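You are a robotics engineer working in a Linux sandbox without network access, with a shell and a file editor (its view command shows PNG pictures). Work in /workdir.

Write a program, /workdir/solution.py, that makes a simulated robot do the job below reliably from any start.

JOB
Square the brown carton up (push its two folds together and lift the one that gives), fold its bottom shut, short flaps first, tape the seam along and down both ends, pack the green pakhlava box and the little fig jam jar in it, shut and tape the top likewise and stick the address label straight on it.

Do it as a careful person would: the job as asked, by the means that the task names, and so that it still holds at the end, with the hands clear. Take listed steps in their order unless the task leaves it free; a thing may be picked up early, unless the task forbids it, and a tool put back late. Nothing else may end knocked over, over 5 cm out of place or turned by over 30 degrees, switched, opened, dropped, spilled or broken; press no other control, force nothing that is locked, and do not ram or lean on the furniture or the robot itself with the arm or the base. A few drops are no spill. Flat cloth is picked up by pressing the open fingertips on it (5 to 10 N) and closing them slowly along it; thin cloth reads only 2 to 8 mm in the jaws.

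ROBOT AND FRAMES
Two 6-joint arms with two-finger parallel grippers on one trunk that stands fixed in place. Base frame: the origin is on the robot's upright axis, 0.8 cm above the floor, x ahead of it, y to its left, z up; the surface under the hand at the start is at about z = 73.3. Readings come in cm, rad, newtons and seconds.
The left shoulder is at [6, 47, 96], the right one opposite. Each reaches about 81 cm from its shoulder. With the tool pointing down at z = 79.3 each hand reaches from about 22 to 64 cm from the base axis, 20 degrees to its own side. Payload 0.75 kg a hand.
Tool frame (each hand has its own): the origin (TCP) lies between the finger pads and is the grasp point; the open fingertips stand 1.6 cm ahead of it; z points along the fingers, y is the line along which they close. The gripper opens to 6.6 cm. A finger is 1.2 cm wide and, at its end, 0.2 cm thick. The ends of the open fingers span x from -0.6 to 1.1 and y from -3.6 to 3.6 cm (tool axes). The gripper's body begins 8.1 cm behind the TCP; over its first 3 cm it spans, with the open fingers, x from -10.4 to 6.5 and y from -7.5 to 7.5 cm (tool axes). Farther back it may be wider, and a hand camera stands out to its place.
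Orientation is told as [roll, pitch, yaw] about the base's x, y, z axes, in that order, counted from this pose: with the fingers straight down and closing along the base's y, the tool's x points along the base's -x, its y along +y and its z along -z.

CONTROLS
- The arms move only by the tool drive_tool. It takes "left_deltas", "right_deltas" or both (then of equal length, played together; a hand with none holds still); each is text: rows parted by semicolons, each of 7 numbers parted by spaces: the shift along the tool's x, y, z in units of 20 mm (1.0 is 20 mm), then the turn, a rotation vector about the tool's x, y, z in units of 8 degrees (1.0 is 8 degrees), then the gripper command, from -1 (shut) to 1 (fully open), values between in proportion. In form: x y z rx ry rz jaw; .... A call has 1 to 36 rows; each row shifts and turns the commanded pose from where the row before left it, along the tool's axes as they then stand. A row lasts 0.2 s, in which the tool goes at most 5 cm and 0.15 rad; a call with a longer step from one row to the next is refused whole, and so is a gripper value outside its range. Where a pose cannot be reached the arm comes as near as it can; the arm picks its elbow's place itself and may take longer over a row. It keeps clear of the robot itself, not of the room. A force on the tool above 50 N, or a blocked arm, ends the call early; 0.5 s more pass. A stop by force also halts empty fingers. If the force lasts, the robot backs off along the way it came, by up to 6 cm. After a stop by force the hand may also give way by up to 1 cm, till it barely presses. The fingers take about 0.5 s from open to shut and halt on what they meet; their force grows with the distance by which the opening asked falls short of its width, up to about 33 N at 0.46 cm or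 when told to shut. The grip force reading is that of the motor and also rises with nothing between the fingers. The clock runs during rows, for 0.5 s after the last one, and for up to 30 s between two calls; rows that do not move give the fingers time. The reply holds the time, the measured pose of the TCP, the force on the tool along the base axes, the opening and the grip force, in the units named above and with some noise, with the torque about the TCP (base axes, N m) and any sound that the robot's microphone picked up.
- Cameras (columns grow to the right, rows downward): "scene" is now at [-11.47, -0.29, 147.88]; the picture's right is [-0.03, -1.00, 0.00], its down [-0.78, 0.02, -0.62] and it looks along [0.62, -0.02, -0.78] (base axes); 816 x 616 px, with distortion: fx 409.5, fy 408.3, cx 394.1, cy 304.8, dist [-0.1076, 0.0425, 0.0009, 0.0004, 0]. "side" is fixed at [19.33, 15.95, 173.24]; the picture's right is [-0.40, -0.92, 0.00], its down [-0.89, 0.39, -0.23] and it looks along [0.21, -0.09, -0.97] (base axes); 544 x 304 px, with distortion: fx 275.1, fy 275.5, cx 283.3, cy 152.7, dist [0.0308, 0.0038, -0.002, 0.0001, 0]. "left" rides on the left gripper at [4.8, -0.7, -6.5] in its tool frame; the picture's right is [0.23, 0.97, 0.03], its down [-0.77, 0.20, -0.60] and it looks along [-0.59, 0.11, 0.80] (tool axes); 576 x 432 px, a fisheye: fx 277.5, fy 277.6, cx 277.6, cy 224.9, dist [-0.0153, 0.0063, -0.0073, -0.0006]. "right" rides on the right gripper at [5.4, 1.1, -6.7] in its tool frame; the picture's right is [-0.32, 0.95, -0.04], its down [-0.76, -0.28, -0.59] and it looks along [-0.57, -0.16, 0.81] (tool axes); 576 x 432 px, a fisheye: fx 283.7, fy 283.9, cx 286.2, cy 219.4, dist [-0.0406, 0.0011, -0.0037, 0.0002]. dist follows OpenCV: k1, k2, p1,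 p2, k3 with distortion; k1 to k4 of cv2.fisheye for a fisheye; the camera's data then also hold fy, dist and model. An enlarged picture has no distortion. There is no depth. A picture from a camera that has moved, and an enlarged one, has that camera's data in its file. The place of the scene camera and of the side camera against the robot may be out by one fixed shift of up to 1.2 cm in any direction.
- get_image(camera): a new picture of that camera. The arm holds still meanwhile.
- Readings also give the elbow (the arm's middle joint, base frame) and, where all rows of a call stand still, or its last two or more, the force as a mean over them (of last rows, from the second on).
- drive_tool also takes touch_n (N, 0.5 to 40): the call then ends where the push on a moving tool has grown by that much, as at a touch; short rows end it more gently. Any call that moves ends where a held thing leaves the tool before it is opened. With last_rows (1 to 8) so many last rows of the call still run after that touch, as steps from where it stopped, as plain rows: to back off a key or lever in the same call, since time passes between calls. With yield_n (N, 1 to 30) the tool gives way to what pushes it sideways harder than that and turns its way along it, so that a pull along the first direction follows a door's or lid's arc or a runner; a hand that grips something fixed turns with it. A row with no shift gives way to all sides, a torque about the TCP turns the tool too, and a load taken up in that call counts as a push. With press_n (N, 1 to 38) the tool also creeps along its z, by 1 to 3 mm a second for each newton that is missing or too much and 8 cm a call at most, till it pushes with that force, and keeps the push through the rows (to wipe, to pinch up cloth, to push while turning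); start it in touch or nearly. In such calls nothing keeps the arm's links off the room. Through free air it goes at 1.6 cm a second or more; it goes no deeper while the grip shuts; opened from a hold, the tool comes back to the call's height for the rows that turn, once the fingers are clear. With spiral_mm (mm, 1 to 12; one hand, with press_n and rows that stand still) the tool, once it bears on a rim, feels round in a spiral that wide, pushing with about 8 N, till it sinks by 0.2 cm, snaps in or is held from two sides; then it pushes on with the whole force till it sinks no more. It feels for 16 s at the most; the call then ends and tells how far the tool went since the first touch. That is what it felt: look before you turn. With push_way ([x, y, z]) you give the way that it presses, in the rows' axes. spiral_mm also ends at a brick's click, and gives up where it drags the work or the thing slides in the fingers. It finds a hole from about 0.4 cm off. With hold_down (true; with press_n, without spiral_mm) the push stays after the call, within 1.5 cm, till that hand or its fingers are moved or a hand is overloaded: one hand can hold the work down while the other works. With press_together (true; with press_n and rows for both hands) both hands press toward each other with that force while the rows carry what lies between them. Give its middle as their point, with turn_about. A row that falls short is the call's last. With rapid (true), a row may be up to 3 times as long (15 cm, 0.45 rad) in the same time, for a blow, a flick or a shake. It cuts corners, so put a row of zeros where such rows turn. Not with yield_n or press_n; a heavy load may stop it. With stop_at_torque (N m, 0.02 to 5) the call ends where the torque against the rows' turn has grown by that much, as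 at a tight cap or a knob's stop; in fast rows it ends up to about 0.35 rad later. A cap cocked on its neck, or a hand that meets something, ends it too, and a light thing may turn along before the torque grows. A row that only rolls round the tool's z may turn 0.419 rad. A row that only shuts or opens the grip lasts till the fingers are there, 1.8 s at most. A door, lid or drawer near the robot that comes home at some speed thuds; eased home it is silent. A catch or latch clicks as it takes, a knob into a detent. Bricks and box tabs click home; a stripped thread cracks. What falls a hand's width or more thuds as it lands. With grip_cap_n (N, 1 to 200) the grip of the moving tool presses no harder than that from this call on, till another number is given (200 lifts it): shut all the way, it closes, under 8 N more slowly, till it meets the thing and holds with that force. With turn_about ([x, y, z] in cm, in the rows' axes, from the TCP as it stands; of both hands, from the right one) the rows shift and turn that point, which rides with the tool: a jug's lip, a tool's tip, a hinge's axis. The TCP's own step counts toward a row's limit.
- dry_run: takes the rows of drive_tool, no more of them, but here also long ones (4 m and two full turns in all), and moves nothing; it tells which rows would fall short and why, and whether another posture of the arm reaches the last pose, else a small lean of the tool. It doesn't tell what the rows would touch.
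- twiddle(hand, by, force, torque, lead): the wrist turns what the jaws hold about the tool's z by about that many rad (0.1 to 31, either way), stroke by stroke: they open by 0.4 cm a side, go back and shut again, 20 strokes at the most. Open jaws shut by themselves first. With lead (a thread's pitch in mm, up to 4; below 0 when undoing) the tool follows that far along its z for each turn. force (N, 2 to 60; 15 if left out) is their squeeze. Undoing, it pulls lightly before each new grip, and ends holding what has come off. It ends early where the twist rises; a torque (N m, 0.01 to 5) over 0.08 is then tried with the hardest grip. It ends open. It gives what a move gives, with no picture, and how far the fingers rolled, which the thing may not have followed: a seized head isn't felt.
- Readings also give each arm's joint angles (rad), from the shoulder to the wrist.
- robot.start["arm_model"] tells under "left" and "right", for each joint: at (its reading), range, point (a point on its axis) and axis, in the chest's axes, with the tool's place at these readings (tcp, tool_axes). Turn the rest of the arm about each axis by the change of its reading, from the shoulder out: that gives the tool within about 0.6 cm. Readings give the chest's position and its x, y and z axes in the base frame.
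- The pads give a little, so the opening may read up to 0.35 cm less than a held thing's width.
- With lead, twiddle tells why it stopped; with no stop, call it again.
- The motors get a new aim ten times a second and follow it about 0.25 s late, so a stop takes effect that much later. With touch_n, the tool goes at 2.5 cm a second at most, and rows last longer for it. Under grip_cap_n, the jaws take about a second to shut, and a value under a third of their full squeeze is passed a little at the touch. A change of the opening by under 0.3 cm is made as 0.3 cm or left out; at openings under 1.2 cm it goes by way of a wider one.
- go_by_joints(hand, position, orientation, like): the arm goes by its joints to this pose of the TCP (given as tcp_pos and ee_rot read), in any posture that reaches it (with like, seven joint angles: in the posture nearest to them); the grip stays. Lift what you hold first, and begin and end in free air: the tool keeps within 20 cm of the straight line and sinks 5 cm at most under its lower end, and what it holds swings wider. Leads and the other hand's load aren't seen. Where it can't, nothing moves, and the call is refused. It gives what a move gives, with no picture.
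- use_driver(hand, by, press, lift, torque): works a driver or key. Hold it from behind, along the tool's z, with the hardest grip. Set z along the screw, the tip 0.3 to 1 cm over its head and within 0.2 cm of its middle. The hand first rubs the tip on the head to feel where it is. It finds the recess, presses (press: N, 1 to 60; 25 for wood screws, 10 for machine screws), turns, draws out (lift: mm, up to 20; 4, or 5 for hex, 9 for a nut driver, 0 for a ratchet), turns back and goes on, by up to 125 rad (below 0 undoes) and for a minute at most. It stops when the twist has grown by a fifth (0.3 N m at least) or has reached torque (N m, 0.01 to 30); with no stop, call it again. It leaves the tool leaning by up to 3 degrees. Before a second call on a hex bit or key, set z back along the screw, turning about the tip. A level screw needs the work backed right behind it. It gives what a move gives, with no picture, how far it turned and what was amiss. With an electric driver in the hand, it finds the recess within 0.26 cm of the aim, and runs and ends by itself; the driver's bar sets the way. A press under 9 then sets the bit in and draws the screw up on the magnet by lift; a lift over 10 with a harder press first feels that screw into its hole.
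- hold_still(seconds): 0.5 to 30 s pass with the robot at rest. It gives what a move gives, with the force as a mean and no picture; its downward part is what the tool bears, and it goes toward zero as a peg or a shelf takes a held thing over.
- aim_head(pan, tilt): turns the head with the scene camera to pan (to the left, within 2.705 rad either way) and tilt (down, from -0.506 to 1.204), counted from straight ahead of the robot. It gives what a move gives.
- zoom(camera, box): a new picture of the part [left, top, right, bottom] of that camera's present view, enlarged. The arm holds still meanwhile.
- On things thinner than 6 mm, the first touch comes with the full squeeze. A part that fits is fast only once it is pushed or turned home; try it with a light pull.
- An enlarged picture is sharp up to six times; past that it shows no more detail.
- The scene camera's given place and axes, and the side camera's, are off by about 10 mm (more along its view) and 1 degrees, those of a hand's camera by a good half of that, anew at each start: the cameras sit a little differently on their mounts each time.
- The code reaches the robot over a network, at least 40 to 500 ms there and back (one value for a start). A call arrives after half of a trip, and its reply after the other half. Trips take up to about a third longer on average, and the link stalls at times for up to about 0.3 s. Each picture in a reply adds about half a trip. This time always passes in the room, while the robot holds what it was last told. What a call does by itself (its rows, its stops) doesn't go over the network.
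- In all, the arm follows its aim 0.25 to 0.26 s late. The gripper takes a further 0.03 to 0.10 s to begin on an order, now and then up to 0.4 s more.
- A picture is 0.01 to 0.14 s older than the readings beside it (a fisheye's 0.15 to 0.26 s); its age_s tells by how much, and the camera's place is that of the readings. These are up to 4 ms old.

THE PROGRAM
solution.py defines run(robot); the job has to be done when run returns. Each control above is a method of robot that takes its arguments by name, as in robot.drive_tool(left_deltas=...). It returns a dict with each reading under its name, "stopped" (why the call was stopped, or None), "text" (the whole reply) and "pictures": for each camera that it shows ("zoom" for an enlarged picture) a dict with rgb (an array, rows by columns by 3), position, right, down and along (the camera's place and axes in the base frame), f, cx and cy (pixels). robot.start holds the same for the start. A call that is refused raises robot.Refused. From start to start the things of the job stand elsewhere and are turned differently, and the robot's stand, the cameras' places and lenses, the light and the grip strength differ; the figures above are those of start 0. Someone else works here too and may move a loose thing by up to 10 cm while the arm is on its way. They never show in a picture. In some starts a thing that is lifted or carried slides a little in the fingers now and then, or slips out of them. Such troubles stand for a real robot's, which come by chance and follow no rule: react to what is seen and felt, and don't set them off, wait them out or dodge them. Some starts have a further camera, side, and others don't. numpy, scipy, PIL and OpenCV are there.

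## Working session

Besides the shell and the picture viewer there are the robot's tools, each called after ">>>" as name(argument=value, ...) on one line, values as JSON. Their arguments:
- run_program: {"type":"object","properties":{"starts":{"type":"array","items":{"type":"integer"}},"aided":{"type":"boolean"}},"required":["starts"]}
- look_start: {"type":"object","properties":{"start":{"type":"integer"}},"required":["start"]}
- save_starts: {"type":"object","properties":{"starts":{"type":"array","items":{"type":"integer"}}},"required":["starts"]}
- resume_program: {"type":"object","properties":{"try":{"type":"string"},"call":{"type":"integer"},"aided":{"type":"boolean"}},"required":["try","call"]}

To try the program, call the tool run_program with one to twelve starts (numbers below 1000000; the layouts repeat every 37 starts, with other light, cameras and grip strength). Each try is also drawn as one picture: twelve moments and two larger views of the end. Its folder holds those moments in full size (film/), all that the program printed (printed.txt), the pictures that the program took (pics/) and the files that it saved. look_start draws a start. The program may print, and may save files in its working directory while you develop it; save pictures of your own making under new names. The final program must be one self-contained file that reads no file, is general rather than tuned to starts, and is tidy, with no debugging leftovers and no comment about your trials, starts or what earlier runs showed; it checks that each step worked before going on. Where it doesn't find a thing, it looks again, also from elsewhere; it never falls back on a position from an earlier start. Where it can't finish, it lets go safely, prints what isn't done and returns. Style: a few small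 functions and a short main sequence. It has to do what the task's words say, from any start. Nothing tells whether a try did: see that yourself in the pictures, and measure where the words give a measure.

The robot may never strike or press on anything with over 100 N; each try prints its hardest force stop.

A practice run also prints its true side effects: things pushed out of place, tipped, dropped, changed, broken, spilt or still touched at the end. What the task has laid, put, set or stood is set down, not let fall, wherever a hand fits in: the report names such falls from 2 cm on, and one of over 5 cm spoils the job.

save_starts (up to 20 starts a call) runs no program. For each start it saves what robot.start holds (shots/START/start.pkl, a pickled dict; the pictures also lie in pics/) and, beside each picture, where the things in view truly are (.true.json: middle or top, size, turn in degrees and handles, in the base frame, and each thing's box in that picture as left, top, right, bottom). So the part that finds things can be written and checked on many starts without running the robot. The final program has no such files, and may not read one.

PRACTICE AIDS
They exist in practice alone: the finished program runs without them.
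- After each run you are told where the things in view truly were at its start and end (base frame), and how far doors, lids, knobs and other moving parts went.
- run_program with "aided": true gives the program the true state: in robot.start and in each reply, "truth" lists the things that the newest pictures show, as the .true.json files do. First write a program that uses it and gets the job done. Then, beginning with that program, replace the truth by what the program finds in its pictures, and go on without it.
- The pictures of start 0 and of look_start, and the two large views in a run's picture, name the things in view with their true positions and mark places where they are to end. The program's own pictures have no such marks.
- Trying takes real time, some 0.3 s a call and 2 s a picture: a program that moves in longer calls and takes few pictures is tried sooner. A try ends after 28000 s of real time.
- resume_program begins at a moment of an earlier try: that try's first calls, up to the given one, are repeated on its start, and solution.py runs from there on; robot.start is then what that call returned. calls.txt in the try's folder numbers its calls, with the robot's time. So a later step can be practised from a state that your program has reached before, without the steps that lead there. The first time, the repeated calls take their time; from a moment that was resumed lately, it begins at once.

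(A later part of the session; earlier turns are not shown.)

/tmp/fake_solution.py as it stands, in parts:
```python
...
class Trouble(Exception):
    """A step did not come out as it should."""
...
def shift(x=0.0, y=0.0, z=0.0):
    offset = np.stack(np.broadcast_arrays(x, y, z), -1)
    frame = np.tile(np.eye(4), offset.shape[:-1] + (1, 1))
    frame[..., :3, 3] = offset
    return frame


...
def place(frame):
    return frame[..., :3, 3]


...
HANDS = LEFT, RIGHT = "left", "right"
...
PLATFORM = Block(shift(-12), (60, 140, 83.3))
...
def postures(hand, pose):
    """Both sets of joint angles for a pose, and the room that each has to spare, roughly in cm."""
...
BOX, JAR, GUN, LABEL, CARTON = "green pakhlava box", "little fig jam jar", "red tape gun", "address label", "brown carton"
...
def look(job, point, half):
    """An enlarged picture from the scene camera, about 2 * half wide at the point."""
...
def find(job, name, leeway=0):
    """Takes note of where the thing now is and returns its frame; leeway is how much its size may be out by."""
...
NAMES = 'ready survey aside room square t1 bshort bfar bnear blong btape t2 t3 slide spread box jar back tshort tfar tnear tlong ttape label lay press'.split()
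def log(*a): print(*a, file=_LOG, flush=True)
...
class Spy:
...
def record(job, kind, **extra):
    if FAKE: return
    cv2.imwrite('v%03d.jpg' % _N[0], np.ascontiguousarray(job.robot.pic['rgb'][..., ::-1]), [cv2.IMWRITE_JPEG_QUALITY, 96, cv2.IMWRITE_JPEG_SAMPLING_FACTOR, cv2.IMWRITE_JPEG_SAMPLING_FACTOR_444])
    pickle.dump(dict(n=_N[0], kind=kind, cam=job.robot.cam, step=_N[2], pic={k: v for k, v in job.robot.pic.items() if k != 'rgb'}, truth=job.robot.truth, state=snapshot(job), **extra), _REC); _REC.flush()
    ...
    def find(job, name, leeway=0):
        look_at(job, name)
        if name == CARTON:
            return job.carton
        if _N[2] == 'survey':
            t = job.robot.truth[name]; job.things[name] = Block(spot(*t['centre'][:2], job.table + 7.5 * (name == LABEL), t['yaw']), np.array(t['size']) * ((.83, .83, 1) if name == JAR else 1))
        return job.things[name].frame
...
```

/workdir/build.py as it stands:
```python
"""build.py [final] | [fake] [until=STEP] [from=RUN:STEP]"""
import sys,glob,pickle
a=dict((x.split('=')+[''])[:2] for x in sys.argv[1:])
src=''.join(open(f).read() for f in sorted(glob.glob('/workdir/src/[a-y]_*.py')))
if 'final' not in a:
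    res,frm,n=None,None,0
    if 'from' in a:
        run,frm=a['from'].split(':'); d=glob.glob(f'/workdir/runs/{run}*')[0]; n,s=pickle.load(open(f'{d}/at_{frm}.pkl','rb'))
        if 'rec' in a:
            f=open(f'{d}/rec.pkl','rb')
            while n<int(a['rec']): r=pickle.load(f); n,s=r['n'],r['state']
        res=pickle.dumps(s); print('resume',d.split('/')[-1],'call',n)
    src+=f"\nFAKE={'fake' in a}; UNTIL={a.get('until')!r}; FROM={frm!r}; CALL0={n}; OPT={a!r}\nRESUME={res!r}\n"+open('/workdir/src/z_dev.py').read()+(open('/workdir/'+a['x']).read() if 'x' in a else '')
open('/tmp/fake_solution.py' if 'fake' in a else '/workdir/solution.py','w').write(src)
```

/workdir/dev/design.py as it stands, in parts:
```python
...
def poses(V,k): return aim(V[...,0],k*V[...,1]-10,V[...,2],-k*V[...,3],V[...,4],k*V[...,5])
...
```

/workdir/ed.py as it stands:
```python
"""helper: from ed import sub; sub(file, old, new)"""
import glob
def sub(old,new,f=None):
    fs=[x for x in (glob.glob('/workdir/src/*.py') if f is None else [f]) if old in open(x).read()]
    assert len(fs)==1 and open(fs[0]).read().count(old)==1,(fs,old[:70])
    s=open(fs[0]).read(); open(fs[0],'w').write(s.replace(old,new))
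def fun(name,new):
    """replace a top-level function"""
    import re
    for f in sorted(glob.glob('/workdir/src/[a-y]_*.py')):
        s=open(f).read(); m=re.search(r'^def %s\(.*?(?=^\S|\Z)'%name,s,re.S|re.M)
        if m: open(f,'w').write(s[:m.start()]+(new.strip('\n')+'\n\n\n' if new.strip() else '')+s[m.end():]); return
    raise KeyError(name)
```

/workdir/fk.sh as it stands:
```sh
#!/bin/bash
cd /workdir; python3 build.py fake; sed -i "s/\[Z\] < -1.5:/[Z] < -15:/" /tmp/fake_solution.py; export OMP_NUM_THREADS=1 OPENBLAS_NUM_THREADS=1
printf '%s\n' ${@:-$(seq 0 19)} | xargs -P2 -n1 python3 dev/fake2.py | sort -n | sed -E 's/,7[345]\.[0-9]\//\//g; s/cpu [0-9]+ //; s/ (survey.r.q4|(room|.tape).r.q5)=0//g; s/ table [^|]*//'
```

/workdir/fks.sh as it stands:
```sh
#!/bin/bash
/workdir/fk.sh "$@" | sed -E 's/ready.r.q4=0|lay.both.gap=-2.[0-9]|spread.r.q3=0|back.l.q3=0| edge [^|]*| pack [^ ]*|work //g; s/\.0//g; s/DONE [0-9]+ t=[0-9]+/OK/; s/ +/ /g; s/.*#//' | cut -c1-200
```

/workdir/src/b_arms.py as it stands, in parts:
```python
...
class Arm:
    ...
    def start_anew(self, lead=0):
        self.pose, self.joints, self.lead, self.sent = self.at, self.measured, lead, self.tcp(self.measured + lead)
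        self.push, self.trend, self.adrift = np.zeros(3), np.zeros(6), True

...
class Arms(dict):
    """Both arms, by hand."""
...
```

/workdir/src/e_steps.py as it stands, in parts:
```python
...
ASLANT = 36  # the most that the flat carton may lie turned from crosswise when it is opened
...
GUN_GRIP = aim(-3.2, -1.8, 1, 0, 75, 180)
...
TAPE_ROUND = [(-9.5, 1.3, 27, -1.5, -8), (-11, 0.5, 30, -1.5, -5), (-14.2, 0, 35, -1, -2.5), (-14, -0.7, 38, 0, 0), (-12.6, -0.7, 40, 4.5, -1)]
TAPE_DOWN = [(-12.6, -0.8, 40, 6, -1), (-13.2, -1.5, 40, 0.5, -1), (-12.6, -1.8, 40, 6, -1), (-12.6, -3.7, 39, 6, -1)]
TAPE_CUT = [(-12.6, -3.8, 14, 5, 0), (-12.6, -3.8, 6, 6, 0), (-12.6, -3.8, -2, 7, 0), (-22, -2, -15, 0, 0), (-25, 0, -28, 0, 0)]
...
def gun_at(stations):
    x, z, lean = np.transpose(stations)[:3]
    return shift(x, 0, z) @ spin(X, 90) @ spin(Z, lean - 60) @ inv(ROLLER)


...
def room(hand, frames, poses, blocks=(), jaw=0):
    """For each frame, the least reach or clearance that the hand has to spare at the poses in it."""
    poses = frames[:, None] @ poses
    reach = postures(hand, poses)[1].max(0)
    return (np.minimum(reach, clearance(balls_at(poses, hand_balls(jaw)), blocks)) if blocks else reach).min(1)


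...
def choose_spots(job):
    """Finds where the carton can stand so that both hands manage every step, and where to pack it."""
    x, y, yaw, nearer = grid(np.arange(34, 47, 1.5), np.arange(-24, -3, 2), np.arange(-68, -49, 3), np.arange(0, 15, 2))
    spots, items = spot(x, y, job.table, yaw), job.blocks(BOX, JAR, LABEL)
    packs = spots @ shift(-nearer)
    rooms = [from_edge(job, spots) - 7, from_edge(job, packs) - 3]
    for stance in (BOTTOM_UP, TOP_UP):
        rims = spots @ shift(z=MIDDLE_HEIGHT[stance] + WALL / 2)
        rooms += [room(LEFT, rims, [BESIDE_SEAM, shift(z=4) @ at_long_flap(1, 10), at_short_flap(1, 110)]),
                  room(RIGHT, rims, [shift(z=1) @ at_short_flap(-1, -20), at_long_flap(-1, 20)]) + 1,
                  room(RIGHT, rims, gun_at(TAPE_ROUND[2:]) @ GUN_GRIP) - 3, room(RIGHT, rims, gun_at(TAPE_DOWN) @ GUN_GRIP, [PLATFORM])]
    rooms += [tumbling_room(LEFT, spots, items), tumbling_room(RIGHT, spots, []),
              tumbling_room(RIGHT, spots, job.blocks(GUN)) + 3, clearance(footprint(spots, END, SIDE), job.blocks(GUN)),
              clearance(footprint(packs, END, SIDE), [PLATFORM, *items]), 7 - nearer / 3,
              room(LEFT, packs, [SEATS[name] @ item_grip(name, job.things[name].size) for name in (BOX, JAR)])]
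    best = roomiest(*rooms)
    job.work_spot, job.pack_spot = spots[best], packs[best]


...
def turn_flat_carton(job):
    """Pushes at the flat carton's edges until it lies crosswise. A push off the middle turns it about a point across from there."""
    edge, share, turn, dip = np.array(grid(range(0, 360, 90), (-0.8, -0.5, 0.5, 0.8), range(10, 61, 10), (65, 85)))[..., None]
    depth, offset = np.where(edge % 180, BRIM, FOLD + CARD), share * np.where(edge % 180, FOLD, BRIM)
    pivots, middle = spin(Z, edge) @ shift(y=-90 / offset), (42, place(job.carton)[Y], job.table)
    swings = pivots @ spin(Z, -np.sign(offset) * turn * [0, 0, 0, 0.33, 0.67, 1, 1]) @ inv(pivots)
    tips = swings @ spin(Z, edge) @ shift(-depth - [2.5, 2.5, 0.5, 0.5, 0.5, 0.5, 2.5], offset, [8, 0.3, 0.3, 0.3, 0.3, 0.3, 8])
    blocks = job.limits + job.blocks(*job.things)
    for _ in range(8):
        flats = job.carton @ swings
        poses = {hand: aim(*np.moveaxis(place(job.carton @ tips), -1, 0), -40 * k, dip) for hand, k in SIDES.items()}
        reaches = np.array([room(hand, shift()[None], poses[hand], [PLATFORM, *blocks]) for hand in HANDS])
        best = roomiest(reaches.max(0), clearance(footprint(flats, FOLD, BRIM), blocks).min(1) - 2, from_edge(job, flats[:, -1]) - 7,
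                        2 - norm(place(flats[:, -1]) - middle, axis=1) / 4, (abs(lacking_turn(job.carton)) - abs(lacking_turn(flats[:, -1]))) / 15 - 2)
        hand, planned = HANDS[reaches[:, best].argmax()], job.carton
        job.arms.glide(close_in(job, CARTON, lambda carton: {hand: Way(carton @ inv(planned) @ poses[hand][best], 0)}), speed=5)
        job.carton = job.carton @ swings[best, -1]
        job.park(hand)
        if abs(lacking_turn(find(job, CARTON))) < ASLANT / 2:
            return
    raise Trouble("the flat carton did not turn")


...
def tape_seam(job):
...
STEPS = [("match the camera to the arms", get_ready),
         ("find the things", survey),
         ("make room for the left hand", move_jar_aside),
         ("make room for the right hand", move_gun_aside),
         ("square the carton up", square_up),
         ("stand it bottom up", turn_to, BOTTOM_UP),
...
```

```bash
cd /workdir && python3 - <<'EOF'
import glob,re,collections
c=collections.Counter()
for f in sorted(glob.glob('runs/12[2358]_start*/log.txt')):
    k=0;dip=None
    for l in open(f):
        if 'gun: grip' in l: k=0; dip=l.split('dip')[1].split()[0]
        if ' roll:' in l:
            k+=1
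            if 'snap' in l: c[k]+=1; 
            if 'snap' in l and k<=8: print(f,k,dip,l[:150].strip())
print(sorted(c.items()))
EOF
```

```text
runs/122_start166/log.txt 8 72 . 383 roll:1369 l e=0.4,0.4,-0.4 r2 F=6,-3,18 w5.3 r e=0.3,-0.6,-0.4 r2 F=-1,15,-9 w2.2 heard: snap, rip, snap, rip
runs/122_start21/log.txt 8 38 . 200 roll:1369 l e=0.1,0.3,-0.6 r2 F=-5,7,18 w5.2 r e=0.9,-0.8,0.0 r2 F=2,24,-5 w2.2 heard: snap
runs/122_start21/log.txt 4 38 . 369 roll:1369 l e=-0.3,0.4,-0.0 r2 F=-6,8,30 w6.5 r e=-0.6,0.6,-0.7 r2 F=-4,-7,-2 w2.2 heard: snap, rip
runs/122_start21/log.txt 8 38 . 377 roll:1369 l e=0.3,0.5,-0.4 r1 F=-5,8,21 w5.2 r e=0.9,-0.8,0.0 r2 F=-0,18,-7 w2.2 heard: snap
runs/122_start21/log.txt 8 38 . 422 roll:1369 l e=0.3,0.6,-0.4 r1 F=-3,5,20 w5.2 r e=0.9,-0.8,-0.0 r2 F=1,15,-7 w2.2 heard: snap
runs/123_start124/log.txt 6 59 . 389 roll:1381 l e=0.3,0.6,-0.2 r1 F=-1,5,23 w5.2 r e=0.2,-0.0,0.6 r2 F=-3,-6,1 w2.2 heard: snap, rip
runs/123_start124/log.txt 8 59 . 393 roll:1381 l e=0.2,0.6,-0.2 r1 F=-4,7,22 w5.2 r e=0.2,-0.4,-0.0 r1 F=-0,19,-7 w2.2 heard: snap, rip, snap, rip, snap
runs/123_start156/log.txt 8 39 . 247 roll:1381 l e=-0.1,0.2,-0.6 r2 F=-4,5,18 w5.1 r e=0.5,-0.7,0.1 r2 F=-2,12,-6 w2.3 heard: snap
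runs/123_start164/log.txt 8 64 . 205 roll:1381 l e=0.1,0.3,-0.6 r2 F=-3,2,16 w5.2 r e=0.5,-0.6,-0.2 r2 F=-2,18,-5 w2.3 heard: snap
runs/123_start167/log.txt 8 41 . 196 roll:1381 l e=0.0,0.4,-0.7 r2 F=0,0,17 w5.2 r e=0.6,-0.6,-0.1 r2 F=-1,12,-6 w2.3 heard: snap
runs/123_start167/log.txt 8 40 . 372 roll:1381 l e=-0.1,0.6,-0.6 r2 F=-6,6,19 w5.3 r e=1.0,-0.7,0.2 r2 F=-0,11,-8 w2.3 heard: rip, snap
runs/123_start21/log.txt 8 38 . 385 roll:1381 l e=0.4,0.4,-0.5 r2 F=-4,7,21 w5.2 r e=0.7,-0.9,-0.1 r2 F=1,19,-7 w2.2 heard: snap
runs/125_start156/log.txt 8 64 . 195 roll:1439 l e=0.0,0.2,-0.6 r2 F=1,1,18 w5.2 r e=0.1,-0.4,-0.1 r1 F=-2,17,-6 w2.3 heard: rip, snap
runs/125_start156/log.txt 8 40 . 379 roll:1439 l e=0.2,0.2,-0.3 r2 F=0,3,20 w5.2 r e=0.9,-0.6,0.1 r2 F=-2,22,-6 w2.2 heard: snap
runs/125_start167/log.txt 6 41 . 193 roll:1439 l e=-0.1,0.3,-0.7 r2 F=3,-0,17 w5.3 r e=-0.4,0.1,0.4 r2 F=-4,-6,-1 w2.2 heard: snap, rip
runs/125_start167/log.txt 8 41 . 197 roll:1439 l e=-0.1,0.3,-0.7 r2 F=-4,4,18 w5.3 r e=0.6,-0.7,-0.0 r2 F=-2,6,-8 w2.3 heard: snap
runs/125_start167/log.txt 8 41 . 243 roll:1439 l e=-0.1,0.4,-0.6 r2 F=3,-0,18 w5.2 r e=0.7,-0.6,-0.0 r1 F=0,17,-6 w2.3 heard: snap
runs/125_start167/log.txt 2 41 . 410 roll:1439 l e=-0.5,0.7,-0.1 r2 F=-9,15,31 w6.4 r e=-0.7,0.9,-0.3 r2 F=4,-3,-11 w2.3 heard: rip, snap, rip, snap, rip
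runs/125_start167/log.txt 8 41 . 424 roll:1439 l e=0.3,0.5,-0.5 r2 F=-4,5,19 w5.3 r e=0.6,-0.9,-0.2 r2 F=-1,9,-8 w2.3 heard: snap, rip, snap
runs/125_start79/log.txt 6 66 . 366 roll:1439 l e=0.4,0.8,-0.4 r1 F=-8,11,22 w5.2 r e=0.1,0.1,-0.2 r2 F=-3,24,-10 w2.2 heard: snap, rip
runs/125_start79/log.txt 8 66 . 370 roll:1439 l e=0.3,0.8,-0.4 r1 F=-6,11,22 w5.2 r e=0.0,-0.1,0.0 r1 F=-2,17,-7 w2.2 heard: snap, rip, snap, rip
runs/125_start84/log.txt 8 40 . 196 roll:1439 l e=-0.0,0.3,-0.5 r2 F=-6,6,17 w5.2 r e=0.8,-0.5,0.2 r2 F=0,19,-3 w2.3 heard: snap
runs/125_start84/log.txt 8 39 . 373 roll:1439 l e=-0.0,0.3,-0.3 r2 F=-4,5,17 w5.2 r e=0.8,-0.6,0.0 r2 F=-1,9,-9 w2.2 heard: snap
runs/125_start96/log.txt 8 73 . 196 roll:1439 l e=0.2,0.4,-0.5 r2 F=0,2,18 w5.3 r e=0.5,-0.4,-0.2 r2 F=-1,16,-7 w2.3 heard: snap
runs/128_start29/log.txt 3 41 . 188 roll:1507 l e=-0.3,0.6,-0.2 r2 F=-2,3,25 w6.5 r e=-0.6,0.9,0.0 r3 F=3,1,14 w2.2 heard: snap, rip
runs/128_start29/log.txt 8 41 . 196 roll:1507 l e=0.2,0.4,-0.6 r1 F=-1,4,20 w5.3 r e=0.9,-0.8,-0.0 r3 F=-0,8,-9 w2.4 heard: snap
runs/128_start29/log.txt 8 40 . 416 roll:1507 l e=0.3,0.5,-0.4 r1 F=-3,6,21 w5.2 r e=0.6,-1.0,-0.2 r2 F=0,22,-6 w2.3 heard: snap, rip, snap
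[(2, 1), (3, 1), (4, 1), (6, 3), (8, 21), (9, 63), (11, 2)]
```

```bash
cd /workdir && cat > /tmp/e.py <<'EOF'
from ed import *
sub('(-12.6, -3.7, 39, 6, -1)]','(-12.6, -3.7, 37, 6, -1)]')
sub('room(RIGHT, rims, gun_at(TAPE_DOWN) @ GUN_GRIP, [PLATFORM])]','room(RIGHT, rims, gun_at(TAPE_DOWN) @ GUN_GRIP, [PLATFORM]) - 0.7]')
sub('''        reaches = np.array([room(hand, shift()[None], poses[hand], [PLATFORM, *blocks]) for hand in HANDS])
''','''        reaches = np.array([np.minimum(room(hand, shift()[None], poses[hand], [PLATFORM, *blocks]),
                                       postures(hand, poses[hand])[0][0, ..., 4].min(1) / 3 - 5) for hand in HANDS])  # a straight wrist can't tell a push
''')
sub('< ASLANT / 2:','< ASLANT - 5:')
EOF
PYTHONPATH=. python3 /tmp/e.py; ./fks.sh 31 200 201 202 203 204 205 206 207; grep -h "rooms turn_flat\|rooms choose" /tmp/fake/{31,20[0-7]}/log.txt | uniq
```

```text
31 43,-14/-59| 43,-14/-59| OK jar.l.q3=0 
 200 43,-14/-59| 43,-14/-59| OK survey.l.q1=0 
 201 43,-14/-59| 43,-14/-59| FAILED square Trouble(OutOfReach("the is out of the right hand's reach")) [('attempt', 1717)] survey.l.q2=0 survey.l.q1=0 square.r.q1=0 square.l.q2=0
 202 41.5,-14/-59| 41.5,-14/-59| OK 
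 203 43,-14/-59| 43,-14/-59| OK survey.l.q2=0 survey.l.q1=0 
 204 43,-14/-59| 43,-14/-59| OK box.l.littl=0 
 205 43,-14/-59| 43,-14/-59| OK survey.l.q1=0 square.l.body=0.1 square.l.littl=-0.6 square.l.q1=0 square.r.red t=-0.3 
 206 43,-14/-59| 43,-14/-59| OK square.l.q2=0 square.l.q1=0 t1.l.addre=0.3 t1.l.q1=0 
 207 43,-14/-59| 43,-14/-59| OK survey.l.body=-1 square.r.body=-1.7 t1.r.body=-2 
  rooms choose_spots 2886 4.5,2.3,2.0,3.3,2.7,5.5,3.3,5.5,2.6,0.7,6.4,2.1,0.5,3.8,6.2,3.0,1.5
  rooms turn_flat_carton 161 2.0,0.4,6.4,0.9,0.0
  rooms turn_flat_carton 122 1.0,0.4,2.2,0.6,-0.7
  rooms turn_flat_carton 151 2.2,3.3,5.2,1.6,0.7
  rooms choose_spots 2887 4.5,1.3,2.1,3.3,2.7,5.5,3.3,5.5,2.5,0.6,6.8,2.0,0.5,4.4,5.1,2.3,3.6
  rooms turn_flat_carton 175 3.8,0.2,3.7,0.7,0.7
  rooms choose_spots 2886 4.5,2.3,2.0,3.2,2.7,5.5,3.3,5.5,2.6,0.8,1.7,2.2,2.1,6.7,2.3,3.0,1.6
  rooms turn_flat_carton 159 5.2,-0.2,15.9,-1.1,-0.7
  rooms turn_flat_carton 174 -0.8,-0.2,11.7,-0.6,0.7
  rooms choose_spots 2830 4.4,2.2,2.5,4.3,2.7,5.5,4.5,6.7,3.2,0.9,3.1,3.3,2.6,12.4,4.7,3.0,2.3
  rooms turn_flat_carton 165 2.7,4.7,1.1,1.0,0.8
  rooms turn_flat_carton 190 2.1,3.3,2.9,0.8,2.0
  rooms turn_flat_carton 117 1.2,0.8,8.0,1.0,1.3
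  rooms choose_spots 2886 4.5,2.3,1.7,3.0,2.6,5.4,3.3,5.3,3.0,1.3,4.5,2.7,5.1,18.5,6.2,3.0,1.6
  rooms turn_flat_carton 42 1.6,0.5,9.0,0.3,0.7
  rooms turn_flat_carton 88 1.2,0.6,6.4,-0.2,-0.0
  rooms turn_flat_carton 9 0.5,2.5,4.0,1.6,0.9
  rooms choose_spots 2887 4.9,1.6,2.1,3.3,2.8,5.5,3.3,5.5,2.4,0.6,7.0,1.9,1.5,9.3,5.1,2.3,3.6
  rooms turn_flat_carton 122 1.5,0.8,1.7,1.2,-0.7
  rooms turn_flat_carton 103 3.0,0.7,6.6,0.4,0.7
  rooms choose_spots 2886 4.5,2.3,1.7,3.0,2.6,5.5,3.3,5.3,2.9,1.2,1.6,2.6,5.5,21.7,2.5,3.0,1.6
  rooms turn_flat_carton 167 3.5,2.0,3.5,0.9,2.0
  rooms turn_flat_carton 161 0.6,2.5,3.5,0.2,0.0
  rooms turn_flat_carton 147 0.1,0.1,6.3,0.3,-0.7
  rooms turn_flat_carton 104 -0.6,-0.3,12.4,-0.5,1.3
  rooms choose_spots 2887 4.5,1.3,2.2,3.4,2.8,5.6,3.3,5.6,2.3,0.4,3.8,1.7,4.7,15.2,3.2,2.3,3.6
  rooms turn_flat_carton 17 5.4,-0.7,14.0,-0.7,0.0
  rooms turn_flat_carton 29 2.8,-0.7,15.9,-1.1,0.0
  rooms choose_spots 2887 13.3,10.1,2.2,3.5,2.8,5.6,3.2,5.6,2.2,0.3,2.7,1.6,4.2,14.0,3.1,2.3,3.6
  rooms turn_flat_carton 17 3.3,1.6,3.7,-0.2,0.0
  rooms turn_flat_carton 45 3.3,2.1,4.3,-0.1,1.3
  rooms turn_flat_carton 38 1.8,1.8,3.3,-0.6,-0.7
  rooms turn_flat_carton 5 0.8,0.3,0.6,-0.9,-0.0
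```

```bash
cd /workdir && cat src/d_vision.py
```

```text
# ------------------------------------------------------------------ pictures

Picture = namedtuple("Picture", "rgb frame focus centre grey")  # grey: the table's colour
# Colours: the least and the most hue, saturation and brightness, all against the table's.
BROWN, RED = ((20, 0.17, -1.3), (85, 0.62, 0.4)), ((-35, 0.5, -1.2), (30, 3, 0.7))
GREEN, YELLOW = ((110, 0.25, -1.7), (180, 3, 0.4)), ((63, 0.55, -1), (100, 3, 0.6))
DARK, WARM = ((-180, 0, -5), (180, 0.5, -0.38)), ((-35, 0.22, -1.2), (85, 3, 0.7))
FINGER = np.array([(side * x, y, -depth) for depth, x, thickness in ((0, 0.5, 0.1), (0.3, 0.6, 0.11), (5.7, 2.4, 1.9))
                   for side in (-1, 1) for y in (0, thickness)])


def camera_frame(shot):
    return np.vstack([np.transpose([shot[key] for key in ("right", "down", "along", "position")]), [0, 0, 0, 1]])


def blur(image, sigma):
    return cv2.GaussianBlur(np.float32(image), (0, 0), sigma)


def look(job, point, half):
    """An enlarged picture from the scene camera, about 2 * half wide at the point."""
    lens, (x, y, depth) = job.lens, carried(inv(camera_frame(job.lens) @ job.mount), [point])[0]
    middle = np.array([x, y]) / depth * lens["f"] * (1 + lens["dist"][0] * (x * x + y * y) / depth ** 2)
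    size = np.array(lens["rgb"].shape[1::-1]) - 1
    reach = np.minimum(half * lens["f"] / depth * np.array([1, 0.75]), size / 2)
    middle = np.clip(middle + (lens["cx"], lens["cy"]), reach, size - reach)
    shot = job.robot.zoom(camera="scene", box=[int(edge) for edge in (*middle - reach, *middle + reach)])["pictures"]["zoom"]
    return Picture(blur(shot["rgb"], 1), camera_frame(shot) @ job.mount, shot["f"], (shot["cx"], shot["cy"]), job.grey)


def look_at(job, name):
    frame, size = job.blocks(CARTON)[0] if name == CARTON else job.things[name]
    return look(job, place(frame @ shift(z=size[Z] / 2)), 19 if max(size) < 20 else 32)


def overview(job):
    return look(job, (45, -10, job.table), 72)


def look_by_hand(job, hand):
    """An enlarged picture from a hand's camera, whose place is corrected by where the fingertips show."""
    arm, shot = job.arms[hand], job.robot.zoom(camera=hand, box=[96, 16, 480, 304])["pictures"]["zoom"]
    rgb, frame = blur(shot["rgb"], 1), arm.at @ TIPS_TO_TCP @ inv(arm.tcp(arm.measured)) @ camera_frame(shot)
    picture, errors = Picture(rgb, frame, shot["f"], (shot["cx"], shot["cy"]), table_colour(rgb)), []
    for tip, pixel in see_fingertips(picture, arm, 25):
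        known, ray = place(arm.at @ shift(*tip) - frame), rays(picture, pixel)
        errors.append(known - ray * (known @ ray) / (ray @ ray))
    return picture._replace(frame=shift(*np.mean(errors, 0)) @ frame) if errors else picture


def seen_from(frame, picture):
    return picture._replace(frame=inv(frame) @ picture.frame)


def project(picture, points):
    view = (np.asarray(points) - place(picture.frame)) @ picture.frame[:3, :3]
    return view[..., :2] / np.maximum(view[..., 2:], 1) * picture.focus + picture.centre


def rays(picture, pixels):
    return np.insert((pixels - np.array(picture.centre)) / picture.focus, 2, 1, axis=-1) @ picture.frame[:3, :3].T


def level_with(picture, pixel, height):
    """The point at that height which the pixel shows."""
    ray = rays(picture, pixel)
    return place(picture.frame) + ray * (height - place(picture.frame)[Z]) / ray[Z]


def colours_at(picture, xs, ys, zs):
    pixels = np.clip(project(picture, np.column_stack(grid(xs, ys, zs))), 0, np.array(picture.rgb.shape[1::-1]) - 1)
    return picture.rgb[tuple(np.int32(pixels).T[::-1])]


def table_colour(colours):
    return np.median(colours[colours.min(-1) >= np.median(colours.min(-1))], 0)


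def tints(picture):
    red, green, blue = np.moveaxis(np.log((picture.rgb + 4) / (picture.grey + 4)), -1, 0)
    return np.dstack([atan(green - blue, red - green), np.hypot(green - blue, red - green), np.max([red, green, blue], 0)])


def evidence(job, picture, colour):
    """1 where the picture shows the colour, -1 where it is plain, and near 0 where the colour could be hidden."""
    tint = tints(picture)
    plain = (tint[..., 1] < 0.17) * np.interp(tint[..., 2], [-0.9, -0.5], [0, 1])
    across = np.cross(place(job.edge - picture.frame), job.edge[:3, Y])
    over_table = rays(picture, np.dstack(np.indices(plain.shape)[::-1])) @ across > 0
    return np.float32(np.where(cv2.inRange(tint, *np.array(colour)) * over_table, 1, -np.maximum(plain, 0.1)))


def silhouette(picture, parts, holes=()):
    """Where the picture would show these convex parts."""
    canvas = np.zeros(picture.rgb.shape[:2], np.float32)
    for i, part in enumerate([*parts, *holes]):
        cv2.fillConvexPoly(canvas, cv2.convexHull(np.int32(project(picture, part) * 16)), float(i < len(parts)), shift=4)
    return canvas


def match(image, shape, pixel, offset, size, sigma, reach):
    """How far the shape's outline around the pixel is shifted in the image, and its contrast there."""
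    edges = cv2.getRectSubPix(blur(shape, sigma) - blur(shape, 2 * sigma), (size, size), pixel.tolist())
    edges *= np.outer(np.hanning(size), np.hanning(size)) ** 0.5
    edges /= np.where(edges > 0, edges[edges > 0].sum(), -edges[edges < 0].sum()) + 1e-3
    contrast = cv2.matchTemplate(cv2.getRectSubPix(image, (size + 2 * reach,) * 2, (pixel + offset).tolist()), edges, cv2.TM_CCORR)
    return offset + np.subtract(cv2.minMaxLoc(contrast)[3], reach), contrast.max()


def best_fit(signs, shape_for, spans):
    """The changes, each within its span, with which the shape best covers the evidence."""
    def cost(shares):
        return 100 * shares @ shares - np.sum(shape_for(*shares * spans) * signs)

    return spans * differential_evolution(cost, [(-1, 1)] * len(spans), x0=np.zeros(len(spans)), popsize=6, maxiter=40,
                                          recombination=0.9, tol=0, polish=False, seed=0).x


def see_fingertips(picture, arm, reach):
    """Each open fingertip that shows clearly within so many pixels of its place: that place in the hand, and its pixel."""
    dark = -np.log(np.clip(picture.rgb.max(2), 60, 130))
    fingers = silhouette(seen_from(arm.at, picture), [(FINGER + (0, arm.opening / 2, 0)) * (1, side, 1) for side in (-1, 1)])
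    rough, _ = match(dark, fingers, project(picture, place(arm.at)), 0, 341, 4, reach)
    for tip in np.array([(0, side * (arm.opening / 2 + 0.05), 0) for side in (-1, 1)]):
        pixel = project(picture, place(arm.at @ shift(*tip)))
        offset, contrast = match(dark, fingers, pixel, rough, 51, 1, 22)
        if contrast > 0.25:
            yield tip, pixel + offset


# ------------------------------------------------------------------ finding things

# outline: gives the parts that have the thing's colour, and the holes in them, for values near one of the guesses
Model = namedtuple("Model", "name frame outline guesses spans")
# The colour that tells a thing (the label by its feeder), how far to either side its turn is sought, and the least contrast.
LOOKS = {CARTON: (BROWN, 45, 0.7), GUN: (RED, 180, 0.68), BOX: (GREEN, 90, 1), JAR: (YELLOW, 0, 1), LABEL: (DARK, 60, 1)}


def carton_model(job, stance):
    def outline(angle, *upper_flaps):
        flaps = job.flaps.copy()
        flaps[job.upper_end] = upper_flaps
        return carton_parts(stance, max(angle, 2), flaps), []

    angles = range(2, 91, 22) if stance == BOTTOM_NEAR else [job.angle]
    spans = [15 * (job.flaps[BOTTOM].min() < 30)] + [0 if stance % 2 else 14] * 4
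    return Model(CARTON, job.carton, outline, [(angle, *job.upper_flaps) for angle in angles], spans)


def thing_model(job, name, leeway):
    def outline(width, height):
        size = job.things[name].size * (width, width, height)
        if name == LABEL:
            return [FEEDER_OUTLINE], [corners(size)]
        return {GUN: GUN_OUTLINE[:2], BOX: [corners(size)], JAR: [drum(0.5, 0.79, 1.12) * size[X]]}[name], []

    return Model(name, job.things[name].frame, outline, [(1, 1)], [leeway, leeway * (name == BOX)])


def locate(job, picture, model):
    """Seeks a thing all over the picture. Returns the contrast along its outline, its frame and the outline's values."""
    def shape(frame, values):
        return silhouette(seen_from(frame, picture), *model.outline(*values))

    def at_pixel(turn, values):
        middle = np.vstack(model.outline(*values)[0]).mean(0)
        height = job.table + middle[Z] + FEEDER.size[Z] * (model.name == LABEL)
        return spot(*level_with(picture, pixel, height), yaw_of(model.frame) + turn) @ shift(*-middle), values

    def changed(x, y, yaw, *changes):
        return rough[0] @ spot(x, y, 0, yaw), np.add(rough[1], changes)

    colour, turns, _ = LOOKS[model.name]
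    signs, pixel = evidence(job, picture, colour), np.array(picture.rgb.shape[1::-1]) / 2
    options = [(turn, values) for turn in range(-turns, turns + 1, 15) for values in model.guesses]
    for reach in (380, 50):
        scale = picture.focus / max(norm(place(at_pixel(*options[0])[0] - picture.frame)), 10)
        found = [(*match(signs, shape(*at_pixel(*option)), pixel, 0, 701, 0.6 * scale, reach), option) for option in options]
        offset, _, option = max(found, key=lambda result: result[1] - abs(result[2][0]) / 1500)
        pixel = pixel + offset
    rough = at_pixel(*option)
    frame, values = changed(*best_fit(signs, lambda *changes: shape(*changed(*changes)), [1.5, 1.5, min(turns, 14), *model.spans]))
    return match(signs, shape(frame, values), pixel, 0, 901, 0.2 * scale, 0)[1], frame, values


def views(job, model):
    """Pictures in which to seek a thing: as the arms stand, with the arms out of the way, and from a hand above it."""
    hand = LEFT if place(model.frame)[Y] > 0 else RIGHT
    yield look_at(job, model.name)
    if model.name in (BOX, JAR) and norm(place(job.arms[hand].at - model.frame)) < 20:
        yield look_by_hand(job, hand)
    job.park()
    yield overview(job)
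    job.travel({hand: Way(spot(*place(model.frame), -25 * SIDES[hand]) @ aim(-9, 0, 20, 0, 90), WIDE_OPEN)})
    yield look_by_hand(job, hand)


def find(job, name, leeway=0):
    """Takes note of where the thing now is and returns its frame; leeway is how much its size may be out by."""
    model = carton_model(job, job.stance) if name == CARTON else thing_model(job, name, leeway)
    for picture in views(job, model):
        contrast, frame, values = locate(job, picture, model)
        if contrast > LOOKS[name][2]:
            if name == CARTON:
                job.carton, job.angle = frame, max(values[0], 2)
            else:
                job.things[name] = Block(frame, job.things[name].size * values[[0, 0, 1]])
            return frame
    raise Trouble(f"the {name} is not to be seen")


def find_stance(job, *stances):
    picture = look_at(job, CARTON)
    job.stance = max(stances, key=lambda stance: locate(job, picture, carton_model(job, stance))[0])
    find(job, CARTON)


def find_flat_carton(job):
    """Seeks it at any turn. The slit between its upper flaps lies nearer to the fold that stays down."""
    def slit_depth(frame):
        xs, ys = (SHORT - LONG) / 2 + np.arange(-2, 2, 0.1), np.arange(WALL / 2 + 1, BRIM - 1, 0.5)
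        shades = np.array([[np.log(colours_at(seen_from(frame, picture), x, side * ys, 1.3) + 4).mean() for side in (-1, 1)] for x in xs])
        return np.sum(np.median(shades, 0) - shades.min(0))

    picture, model = overview(job), carton_model(job, BOTTOM_NEAR)
    job.carton = max((locate(job, picture, model._replace(frame=spin(Z, yaw))) for yaw in (-90, 0)), key=lambda fit: fit[0])[1]
    find(job, CARTON)
    picture = look_at(job, CARTON)
    job.carton = max(job.carton @ spin(Z, [0, 180]), key=slit_depth)


def find_table(job):
    """Takes note of the table's colour and its near edge."""
    def edge(x, yaw):
        return spot(26 + x, -5, job.table, yaw)

    def top(x, yaw):
        return silhouette(picture, [[*carried(edge(x, yaw), [(0, -45, 0), (0, 45, 0)]), (50, -50, job.table), (50, 40, job.table)]])

    picture = overview(job)
    job.grey = table_colour(colours_at(picture, np.arange(33, 67), np.arange(-60, 50), job.table))
    job.edge = edge(*best_fit(np.sign(tints(picture._replace(grey=job.grey))[..., 2] + 0.45), top, [11, 12]))


def find_wall(job):
    """The wall just beyond the table's right edge, which is sought to the right of the tape gun."""
    def contrast(line):
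        inner, outer = (colours_at(seen_from(line, picture), range(-12, 28), y, 0) + 4 for y in (0.8, -0.8))
        return norm(np.tanh(4 * np.log(inner / outer)).mean(0))

    picture, (ys, yaws) = overview(job), grid(np.arange(-50, -20), np.arange(-4, 5))
    edge = max(spot(*place(job.things[GUN].frame), yaw_of(job.edge)) @ spot(0, ys, 0, yaws), key=contrast)
    return Block(edge @ shift(y=-12), (200, 20, 100))


def find_fallen_gun(job):
    """Which way up the tape gun lies, and the frame on the table under it."""
    def tipped(lie):
        handle, hub, plate = (carried(lie, part) for part in (GUN_OUTLINE[0], GUN_OUTLINE[1] - (0, 0, 5), GUN_PLATE))
        return flat._replace(outline=lambda *_: ([handle, hub], [plate]))

    flat = thing_model(job, GUN, 0)
    for picture in views(job, flat):
        fits = [(*locate(job, picture, flat if lie is ON_PLATE else tipped(lie)), lie) for lie in (ON_PLATE, ON_EDGE, UPSIDE_DOWN)]
        contrast, frame, _, lie = max(fits, key=lambda fit: fit[0])
        if contrast > LOOKS[GUN][2]:
            job.note(GUN, frame @ lie)
            return lie, frame
    raise Trouble(f"the {GUN} is not to be seen")


def find_gun_in_hand(job, slide, droop):
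    """Takes note of how the gun has slid and drooped between the pads, by that much at most."""
    def slid(x, z, turn):
        return arm.at @ shift(x, 0, z - 1.5) @ spin(Y, turn) @ shift(z=1.5) @ inv(arm.load.grip)

    def shape(*changes):
        return silhouette(seen_from(slid(*changes), picture), GUN_OUTLINE)

    arm = job.arms[RIGHT]
    picture = look(job, place(slid(0, 0, 0)), 23)
    arm.load = arm.load._replace(grip=inv(slid(*best_fit(evidence(job, picture, WARM), shape, [slide, slide, droop]))) @ arm.at)


def roller_beside_seam(job):
    """How far the roller runs beside the seam on the carton's top, by its black end; 0 if that does not show."""
    arm, half_width = job.arms[RIGHT], place(ROLLER)[Z]
    end = inv(job.rim) @ arm.at @ arm.nose @ shift(z=half_width)
    picture = seen_from(job.rim, look(job, place(job.rim @ end), 17))
    pixel, dark = project(picture, place(end)), -np.log(np.clip(picture.rgb / job.grey, 0.15, 0.5))[..., 0]
    offset, contrast = match(dark, silhouette(seen_from(end, picture), [drum(1.2, 0, 0)]), pixel, 0, 151, 5, 70)
    return level_with(picture, pixel + offset, 1.35)[Y] + half_width if contrast > 0.7 else 0


# ------------------------------------------------------------------ checking the work


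def confirm_flaps(job, which, angle):
    """Takes note of the angle that upper flaps were bent to, unless one of them still shows where it stood."""
    before = job.flaps.copy()
    job.upper_flaps[which] = angle
    find(job, CARTON)
    picture = look_at(job, CARTON)
    signs, picture = evidence(job, picture, BROWN), seen_from(job.carton, picture)
    covered = silhouette(picture, carton_parts(job.stance, job.angle, job.flaps))
    for part in carton_parts(job.stance, job.angle, before):
        if np.sum(signs[silhouette(picture, [part]) > covered] - 0.5) > 400:
            job.flaps = before
            raise Trouble("a flap did not stay as it was bent")


def clear_view(job):
    """A picture of the carton with the arms out of the way."""
    job.park()
    find(job, CARTON)
    return look_at(job, CARTON)


def is_spread(job):
    picture = clear_view(job)
    spread, upright = (silhouette(seen_from(job.carton, picture), carton_parts(job.stance, job.angle, flaps))
                       for flaps in (job.flaps, np.maximum(job.flaps, 0)))
    return np.sum((spread - upright) * evidence(job, picture, BROWN)) > 0


def is_packed(job, name):
    picture = clear_view(job)
    opening = silhouette(seen_from(job.rim, picture), [corners((LONG, SHORT, 0))])
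    return blur(opening * evidence(job, picture, LOOKS[name][0]) > 0, 10).max() > 0.45


def shows_tape(picture, xs, zs):
    """Whether the seam's line is redder there than the card to either side of it."""
    near, middle, far = (np.log(np.median(colours_at(picture, xs, y + np.linspace(-0.8, 0.8, 9), zs), 0) + 4) for y in (-4.8, 0, 4.8))
    return (middle - (near + far) / 2) @ (2, -1, 0) > 0.08


def check_tape(job):
    """The scene camera sees the seam and the left end wall, the right hand's camera the right one."""
    job.park(LEFT)
    find(job, CARTON)
    scene = seen_from(job.rim, look_at(job, CARTON))
    job.travel({RIGHT: Way(job.rim @ aim(END + 7, -5, 1, 130, 22, -90), WIDE_OPEN)})
    if not all(shows_tape(scene, (x - 0.3, x, x + 0.3), 0.2) for x in range(-10, 11, 2)):
        raise Trouble("the tape does not cover the seam")
    ends = {-END: scene, END: seen_from(job.rim, look_by_hand(job, RIGHT))}
    if not all(shows_tape(picture, x, (z - 0.3, z, z + 0.3)) for x, picture in ends.items() for z in (-1.5, -3)):
        raise Trouble("the tape does not run down both ends")


def feeder_is_bare(job):
    picture = look_at(job, LABEL)
    bed = silhouette(seen_from(job.things[LABEL].frame, picture), [corners((6, 2, 0)) - (0, 0.8, 0)])
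    return np.average(evidence(job, picture, DARK), weights=bed) > -0.4


def check_label(job, seat):
    def shape(x, y, yaw):
        return silhouette(seen_from(seat @ spot(x, y, 0, yaw), picture), [corners(SIZES[LABEL])])

    picture = clear_view(job)
    picture = seen_from(job.rim, picture)
    card = np.median(colours_at(picture, range(-8, 9), (-4.5, -5.5), 0), 0)
    white = np.sign(picture.rgb - 1.3 * card)[..., 2] * silhouette(picture, [corners((2 * END, 2 * SIDE, CARD))])
    x, y, yaw = best_fit(white, shape, [4, 4, 30])
    if np.average(white, weights=shape(x, y, yaw)) < 0.4:
        raise Trouble("the label does not lie on the carton")
    if abs(yaw) > 8:
        raise Trouble("the label is askew")
```

```bash
cd /workdir && sed -n '/STEP square/,$p' /tmp/fake/201/log.txt | grep -v '^  \. ' | head -30 | cut -c1-200; cat fk.sh; grep -n "def \|class " dev/fake.py | head -30
```

```text
STEP square 60 t=82
  rooms turn_flat_carton 159 5.2,-0.2,15.9,-1.1,-0.7
  rooms turn_flat_carton 174 -0.8,-0.2,11.7,-0.6,0.7
  rooms draw_nearer 195 0.0,3.1,4.0,0.6,2.3,6.0,-6.4,7.6,2.9,0.6
RETRY the work is out of the right hand's reach
  rooms draw_nearer 195 0.0,3.1,4.0,0.6,2.3,6.0,-6.4,7.6,2.9,0.6
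RETRY the work is out of the right hand's reach
  rooms draw_nearer 195 0.0,3.1,4.0,0.6,2.3,6.0,-6.4,7.6,2.9,0.6
RETRY the work is out of the right hand's reach
  rooms draw_nearer 195 0.0,3.1,4.0,0.6,2.3,6.0,-6.4,7.6,2.9,0.6
RETRY the work is out of the right hand's reach
  rooms draw_nearer 195 0.0,3.1,4.0,0.6,2.3,6.0,-6.4,7.6,2.9,0.6
RETRY the work is out of the right hand's reach
FAILED square Trouble(OutOfReach("the work is out of the right hand's reach")) [('attempt', 1717)]
#!/bin/bash
cd /workdir; python3 build.py fake; sed -i "s/\[Z\] < -1.5:/[Z] < -15:/" /tmp/fake_solution.py; export OMP_NUM_THREADS=1 OPENBLAS_NUM_THREADS=1
printf '%s\n' ${@:-$(seq 0 19)} | xargs -P2 -n1 python3 dev/fake2.py | sort -n | sed -E 's/,7[345]\.[0-9]\//\//g; s/cpu [0-9]+ //; s/ (survey.r.q4|(room|.tape).r.q5)=0//g; s/ table [^|]*//'
6:class Fake:
7:    class Refused(Exception): pass
8:    def __init__(s,n):
14:    def drive_tool(s,left_deltas=None,right_deltas=None,**k):
23:    def go_by_joints(s,hand,position,orientation,like):
26:    def get_image(s,camera): return s.zoom(camera,0)
27:    def zoom(s,camera,box): return {'pictures':{'zoom':s.start['pictures'][camera],**s.start['pictures']},'truth':s.start['truth']}
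28:    def __getattr__(s,n): return lambda **k:dict(s.r)
```

```bash
cd /workdir && cat > /tmp/e.py <<'EOF'
from ed import *
sub('< ASLANT - 5:','< ASLANT / 2:')
EOF
PYTHONPATH=. python3 /tmp/e.py; ./fks.sh 31 200 201 202 203 204 205 206 207 208 209; grep -h "rooms turn_flat" /tmp/fake/31/log.txt; sed -n '175,200p' runs/126_start26/calls.txt | cut -c1-120; ls runs/126_start26 runs/126_start26/pics | tail -30
```

```text
31 43,-14/-59| 43,-14/-59| OK jar.l.q3=0 
 200 43,-14/-59| 43,-14/-59| OK survey.l.q1=0 
 201 43,-14/-59| 43,-14/-59| OK survey.l.q2=0 survey.l.q1=0 square.r.q1=0 square.l.addre=0.2 
 202 41.5,-14/-59| 41.5,-14/-59| OK square.r.red t=-0.3 
 203 43,-14/-59| 43,-14/-59| OK survey.l.q2=0 survey.l.q1=0 
 204 43,-14/-59| 43,-14/-59| OK box.l.littl=0 
 205 43,-14/-59| 43,-14/-59| OK survey.l.q1=0 square.l.body=0.1 square.l.littl=-0.6 square.l.q1=0 square.r.red t=-0.3 
 206 43,-14/-59| 43,-14/-59| OK square.l.q2=0 square.l.q1=0 t1.l.addre=0.3 t1.l.q1=0 
 207 43,-14/-59| 43,-14/-59| OK survey.l.body=-1 square.l.littl=-0.2 
 208 FAILED survey Trouble(OutOfReach("the is out of the left hand's reach")) [('attempt', 1717)] survey.l.q2=0
 209 43,-14/-59| 43,-14/-59| OK survey.l.q2=0 survey.l.q1=0 
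  rooms turn_flat_carton 161 2.0,0.4,6.4,0.9,0.0
  rooms turn_flat_carton 122 1.0,0.4,2.2,0.6,-0.7
  rooms turn_flat_carton 151 2.2,3.3,5.2,1.6,0.7
175 436.5 s zoom
176 444.0 s drive_tool
177 444.3 s zoom
178 446.2 s zoom
179 448.1 s drive_tool
180 448.3 s zoom
181 449.6 s drive_tool
182 451.9 s drive_tool
183 454.8 s drive_tool
184 456.5 s drive_tool
185 459.1 s drive_tool
186 459.4 s zoom
187 461.4 s zoom
188 471.4 s drive_tool
189 472.4 s go_by_joints
190 473.4 s drive_tool
191 475.2 s drive_tool
192 477.0 s drive_tool
193 477.3 s zoom
194 479.5 s zoom
195 487.9 s drive_tool
196 489.7 s drive_tool
197 491.5 s drive_tool
198 491.8 s zoom
199 493.9 s zoom
200 502.2 s drive_tool
204_zoom.json
204_zoom.png
205_zoom.json
205_zoom.png
208_zoom.json
208_zoom.png
212_zoom.json
212_zoom.png
214_zoom.json
214_zoom.png
215_zoom.json
215_zoom.png
218_zoom.json
218_zoom.png
224_zoom.json
224_zoom.png
225_zoom.json
225_zoom.png
232_zoom.json
232_zoom.png
233_zoom.json
233_zoom.png
237_zoom.json
237_zoom.png
238_zoom.json
238_zoom.png
243_zoom.json
243_zoom.png
244_zoom.json
244_zoom.png
```

```bash
cd /workdir && cat > dev/x129.py <<'EOF'

_mv = Arms.move
def move(self, hand, poses, *a, **k):
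    import sys
    _mv(self, hand, poses, *a, **k)
    if sys._getframe(1).f_code.co_name in ('drag_gun_nearer', 'hoist_gun_back', 'grip_gun', 'tip_gun_back'):
        look(JOB, place(self[RIGHT].at) - (0, 0, 4), 30); record(JOB, 'peek'); t = JOB.robot.truth.get(GUN); log('     gun', _N[0], t and (t['centre'], t['yaw'], t.get('tilt')))
Arms.move = move
def probe(job):
    if not job.failures:
        for a in job.arms.values(): a.start_anew(); a.jaw = a.opening
        job.gun_places = job.gun_places or [job.things[GUN].frame]
        raise Trouble('resumed')
    if job.failures == 1: job.work_spot = find(job, CARTON)
    tape_seam(job)
STEPS[NAMES.index(FROM)] = ('', probe)
EOF
python3 build.py from=128_start26:btape until=t2 x=dev/x129.py
```

```text
resume 128_start26 call 170
```

>>> resume_program(try="126_start26", call=183, aided=true)

```text
start 26: the program ran to its end; ended at 868 s after 154 calls; force stops 0; side effects: none; picture: runs/129_start26/film.png
truly, at the start (base frame, cm): brown carton middle [39.3, -4.3, 74.3], turned -65.0 degrees; green pakhlava box middle [28.5, 38.9, 75.8], turned -15.0 degrees; brown carton inside top [35.3, -6.2, 82.0], turned -65.0 degrees; little fig jam jar middle [29.7, 25.6, 76.6], turned -73.0 degrees; address label middle [45.1, 37.0, 81.6], turned -89.0 degrees; label feeder middle [47.6, 37.1, 77.9], turned -89.0 degrees; brown carton left bottom flap middle [30.1, -4.8, 75.0], turned to 0.0 degrees (shut 90.0, open 0.0); brown carton left wall middle [37.8, -1.1, 75.0], turned to 2.0 degrees (shut 90.0, open 0.0); brown carton front bottom flap middle [31.3, -8.1, 74.3], turned to 0.0 degrees (shut 90.0, open 0.0); brown carton left top flap middle [45.5, 2.5, 75.0], turned to 0.0 degrees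 (shut 90.0, open 0.0); brown carton front top flap middle [47.3, -0.5, 74.3], turned to 0.0 degrees (shut 90.0, open 0.0); brown carton back bottom flap middle [37.7, -21.6, 75.2], turned to 0.3 degrees (shut 90.0, open 0.0); brown carton back wall middle [45.7, -17.8, 75.2], turned to 178.0 degrees (shut 90.0, open 0.0); brown carton back top flap middle [53.8, -14.0, 75.2], turned to 0.0 degrees (shut 90.0, open 0.0); carton leaflet middle [71.9, 3.3, 87.4], turned -99.0 degrees; red tape gun middle [48.6, -36.0, 77.0], turned -42.0 degrees
truly, at the end (base frame, cm): brown carton middle [31.2, -13.8, 86.8], turned -54.0 degrees; green pakhlava box middle [28.5, 38.9, 75.8], turned -15.0 degrees; brown carton inside top [37.4, -9.3, 91.2], turned -54.0 degrees; little fig jam jar middle [29.7, 25.6, 76.6], turned -73.0 degrees; address label middle [45.1, 37.0, 81.6], turned -89.0 degrees; brown carton right bottom flap middle [41.7, -15.3, 91.4], turned to 90.0 degrees (shut 90.0, open 0.0); brown carton right wall middle [44.0, -18.4, 86.8], turned to 89.8 degrees (shut 90.0, open 0.0); label feeder middle [47.6, 37.1, 77.9], turned -89.0 degrees; brown carton front bottom flap middle [34.3, -11.5, 91.8], turned to 90.3 degrees (shut 90.0, open 0.0); red tape gun middle [49.2, -46.4, 77.0], turned -29.0 degrees; brown carton back bottom flap middle [40.6, -7.1, 91.8], turned to 90.3 degrees (shut 90.0, open 0.0); brown carton right top flap middle [43.9, -18.3, 78.3], turned to 1.1 degrees (shut 90.0, open 0.0); brown carton left bottom flap middle [33.2, -3.3, 91.4], turned to 90.0 degrees (shut 90.0, open 0.0); brown carton left wall middle [30.9, -0.2, 86.8], turned to 89.8 degrees (shut 90.0, open 0.0); brown carton back wall middle [43.7, -4.8, 86.8], turned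 to 90.2 degrees (shut 90.0, open 0.0); brown carton front top flap middle [31.3, -13.7, 77.9], turned to 1.5 degrees (shut 90.0, open 0.0)
truly, parts that move: brown carton left bottom flap turns from 90 (shut) to 0 (open) degrees: 0 at the start, 0 to 114.2 on the way, 90 at the end; brown carton left wall turns from 90 (shut) to 0 (open) degrees: 2 at the start, 2 to 135 on the way, 89.8 at the end; brown carton front bottom flap turns from 90 (shut) to 0 (open) degrees: 0 at the start, -0.8 to 90.3 on the way, 90.3 at the end; brown carton left top flap turns from 90 (shut) to 0 (open) degrees: 0 at the start, 0 to 0 on the way, -0 at the end; brown carton front top flap turns from 90 (shut) to 0 (open) degrees: 0 at the start, -0.1 to 2.8 on the way, 1.5 at the end; brown carton back bottom flap turns from 90 (shut) to 0 (open) degrees: 0.3 at the start, -1 to 90.3 on the way, 90.3 at the end; brown carton back wall turns from 90 (shut) to 0 (open) degrees: 178 at the start, 45 to 178 on the way, 90.2 at the end; brown carton back top flap turns from 90 (shut) to 0 (open) degrees: 0 at the start, -1.2 to 1.5 on the way, -0.2 at the end
```

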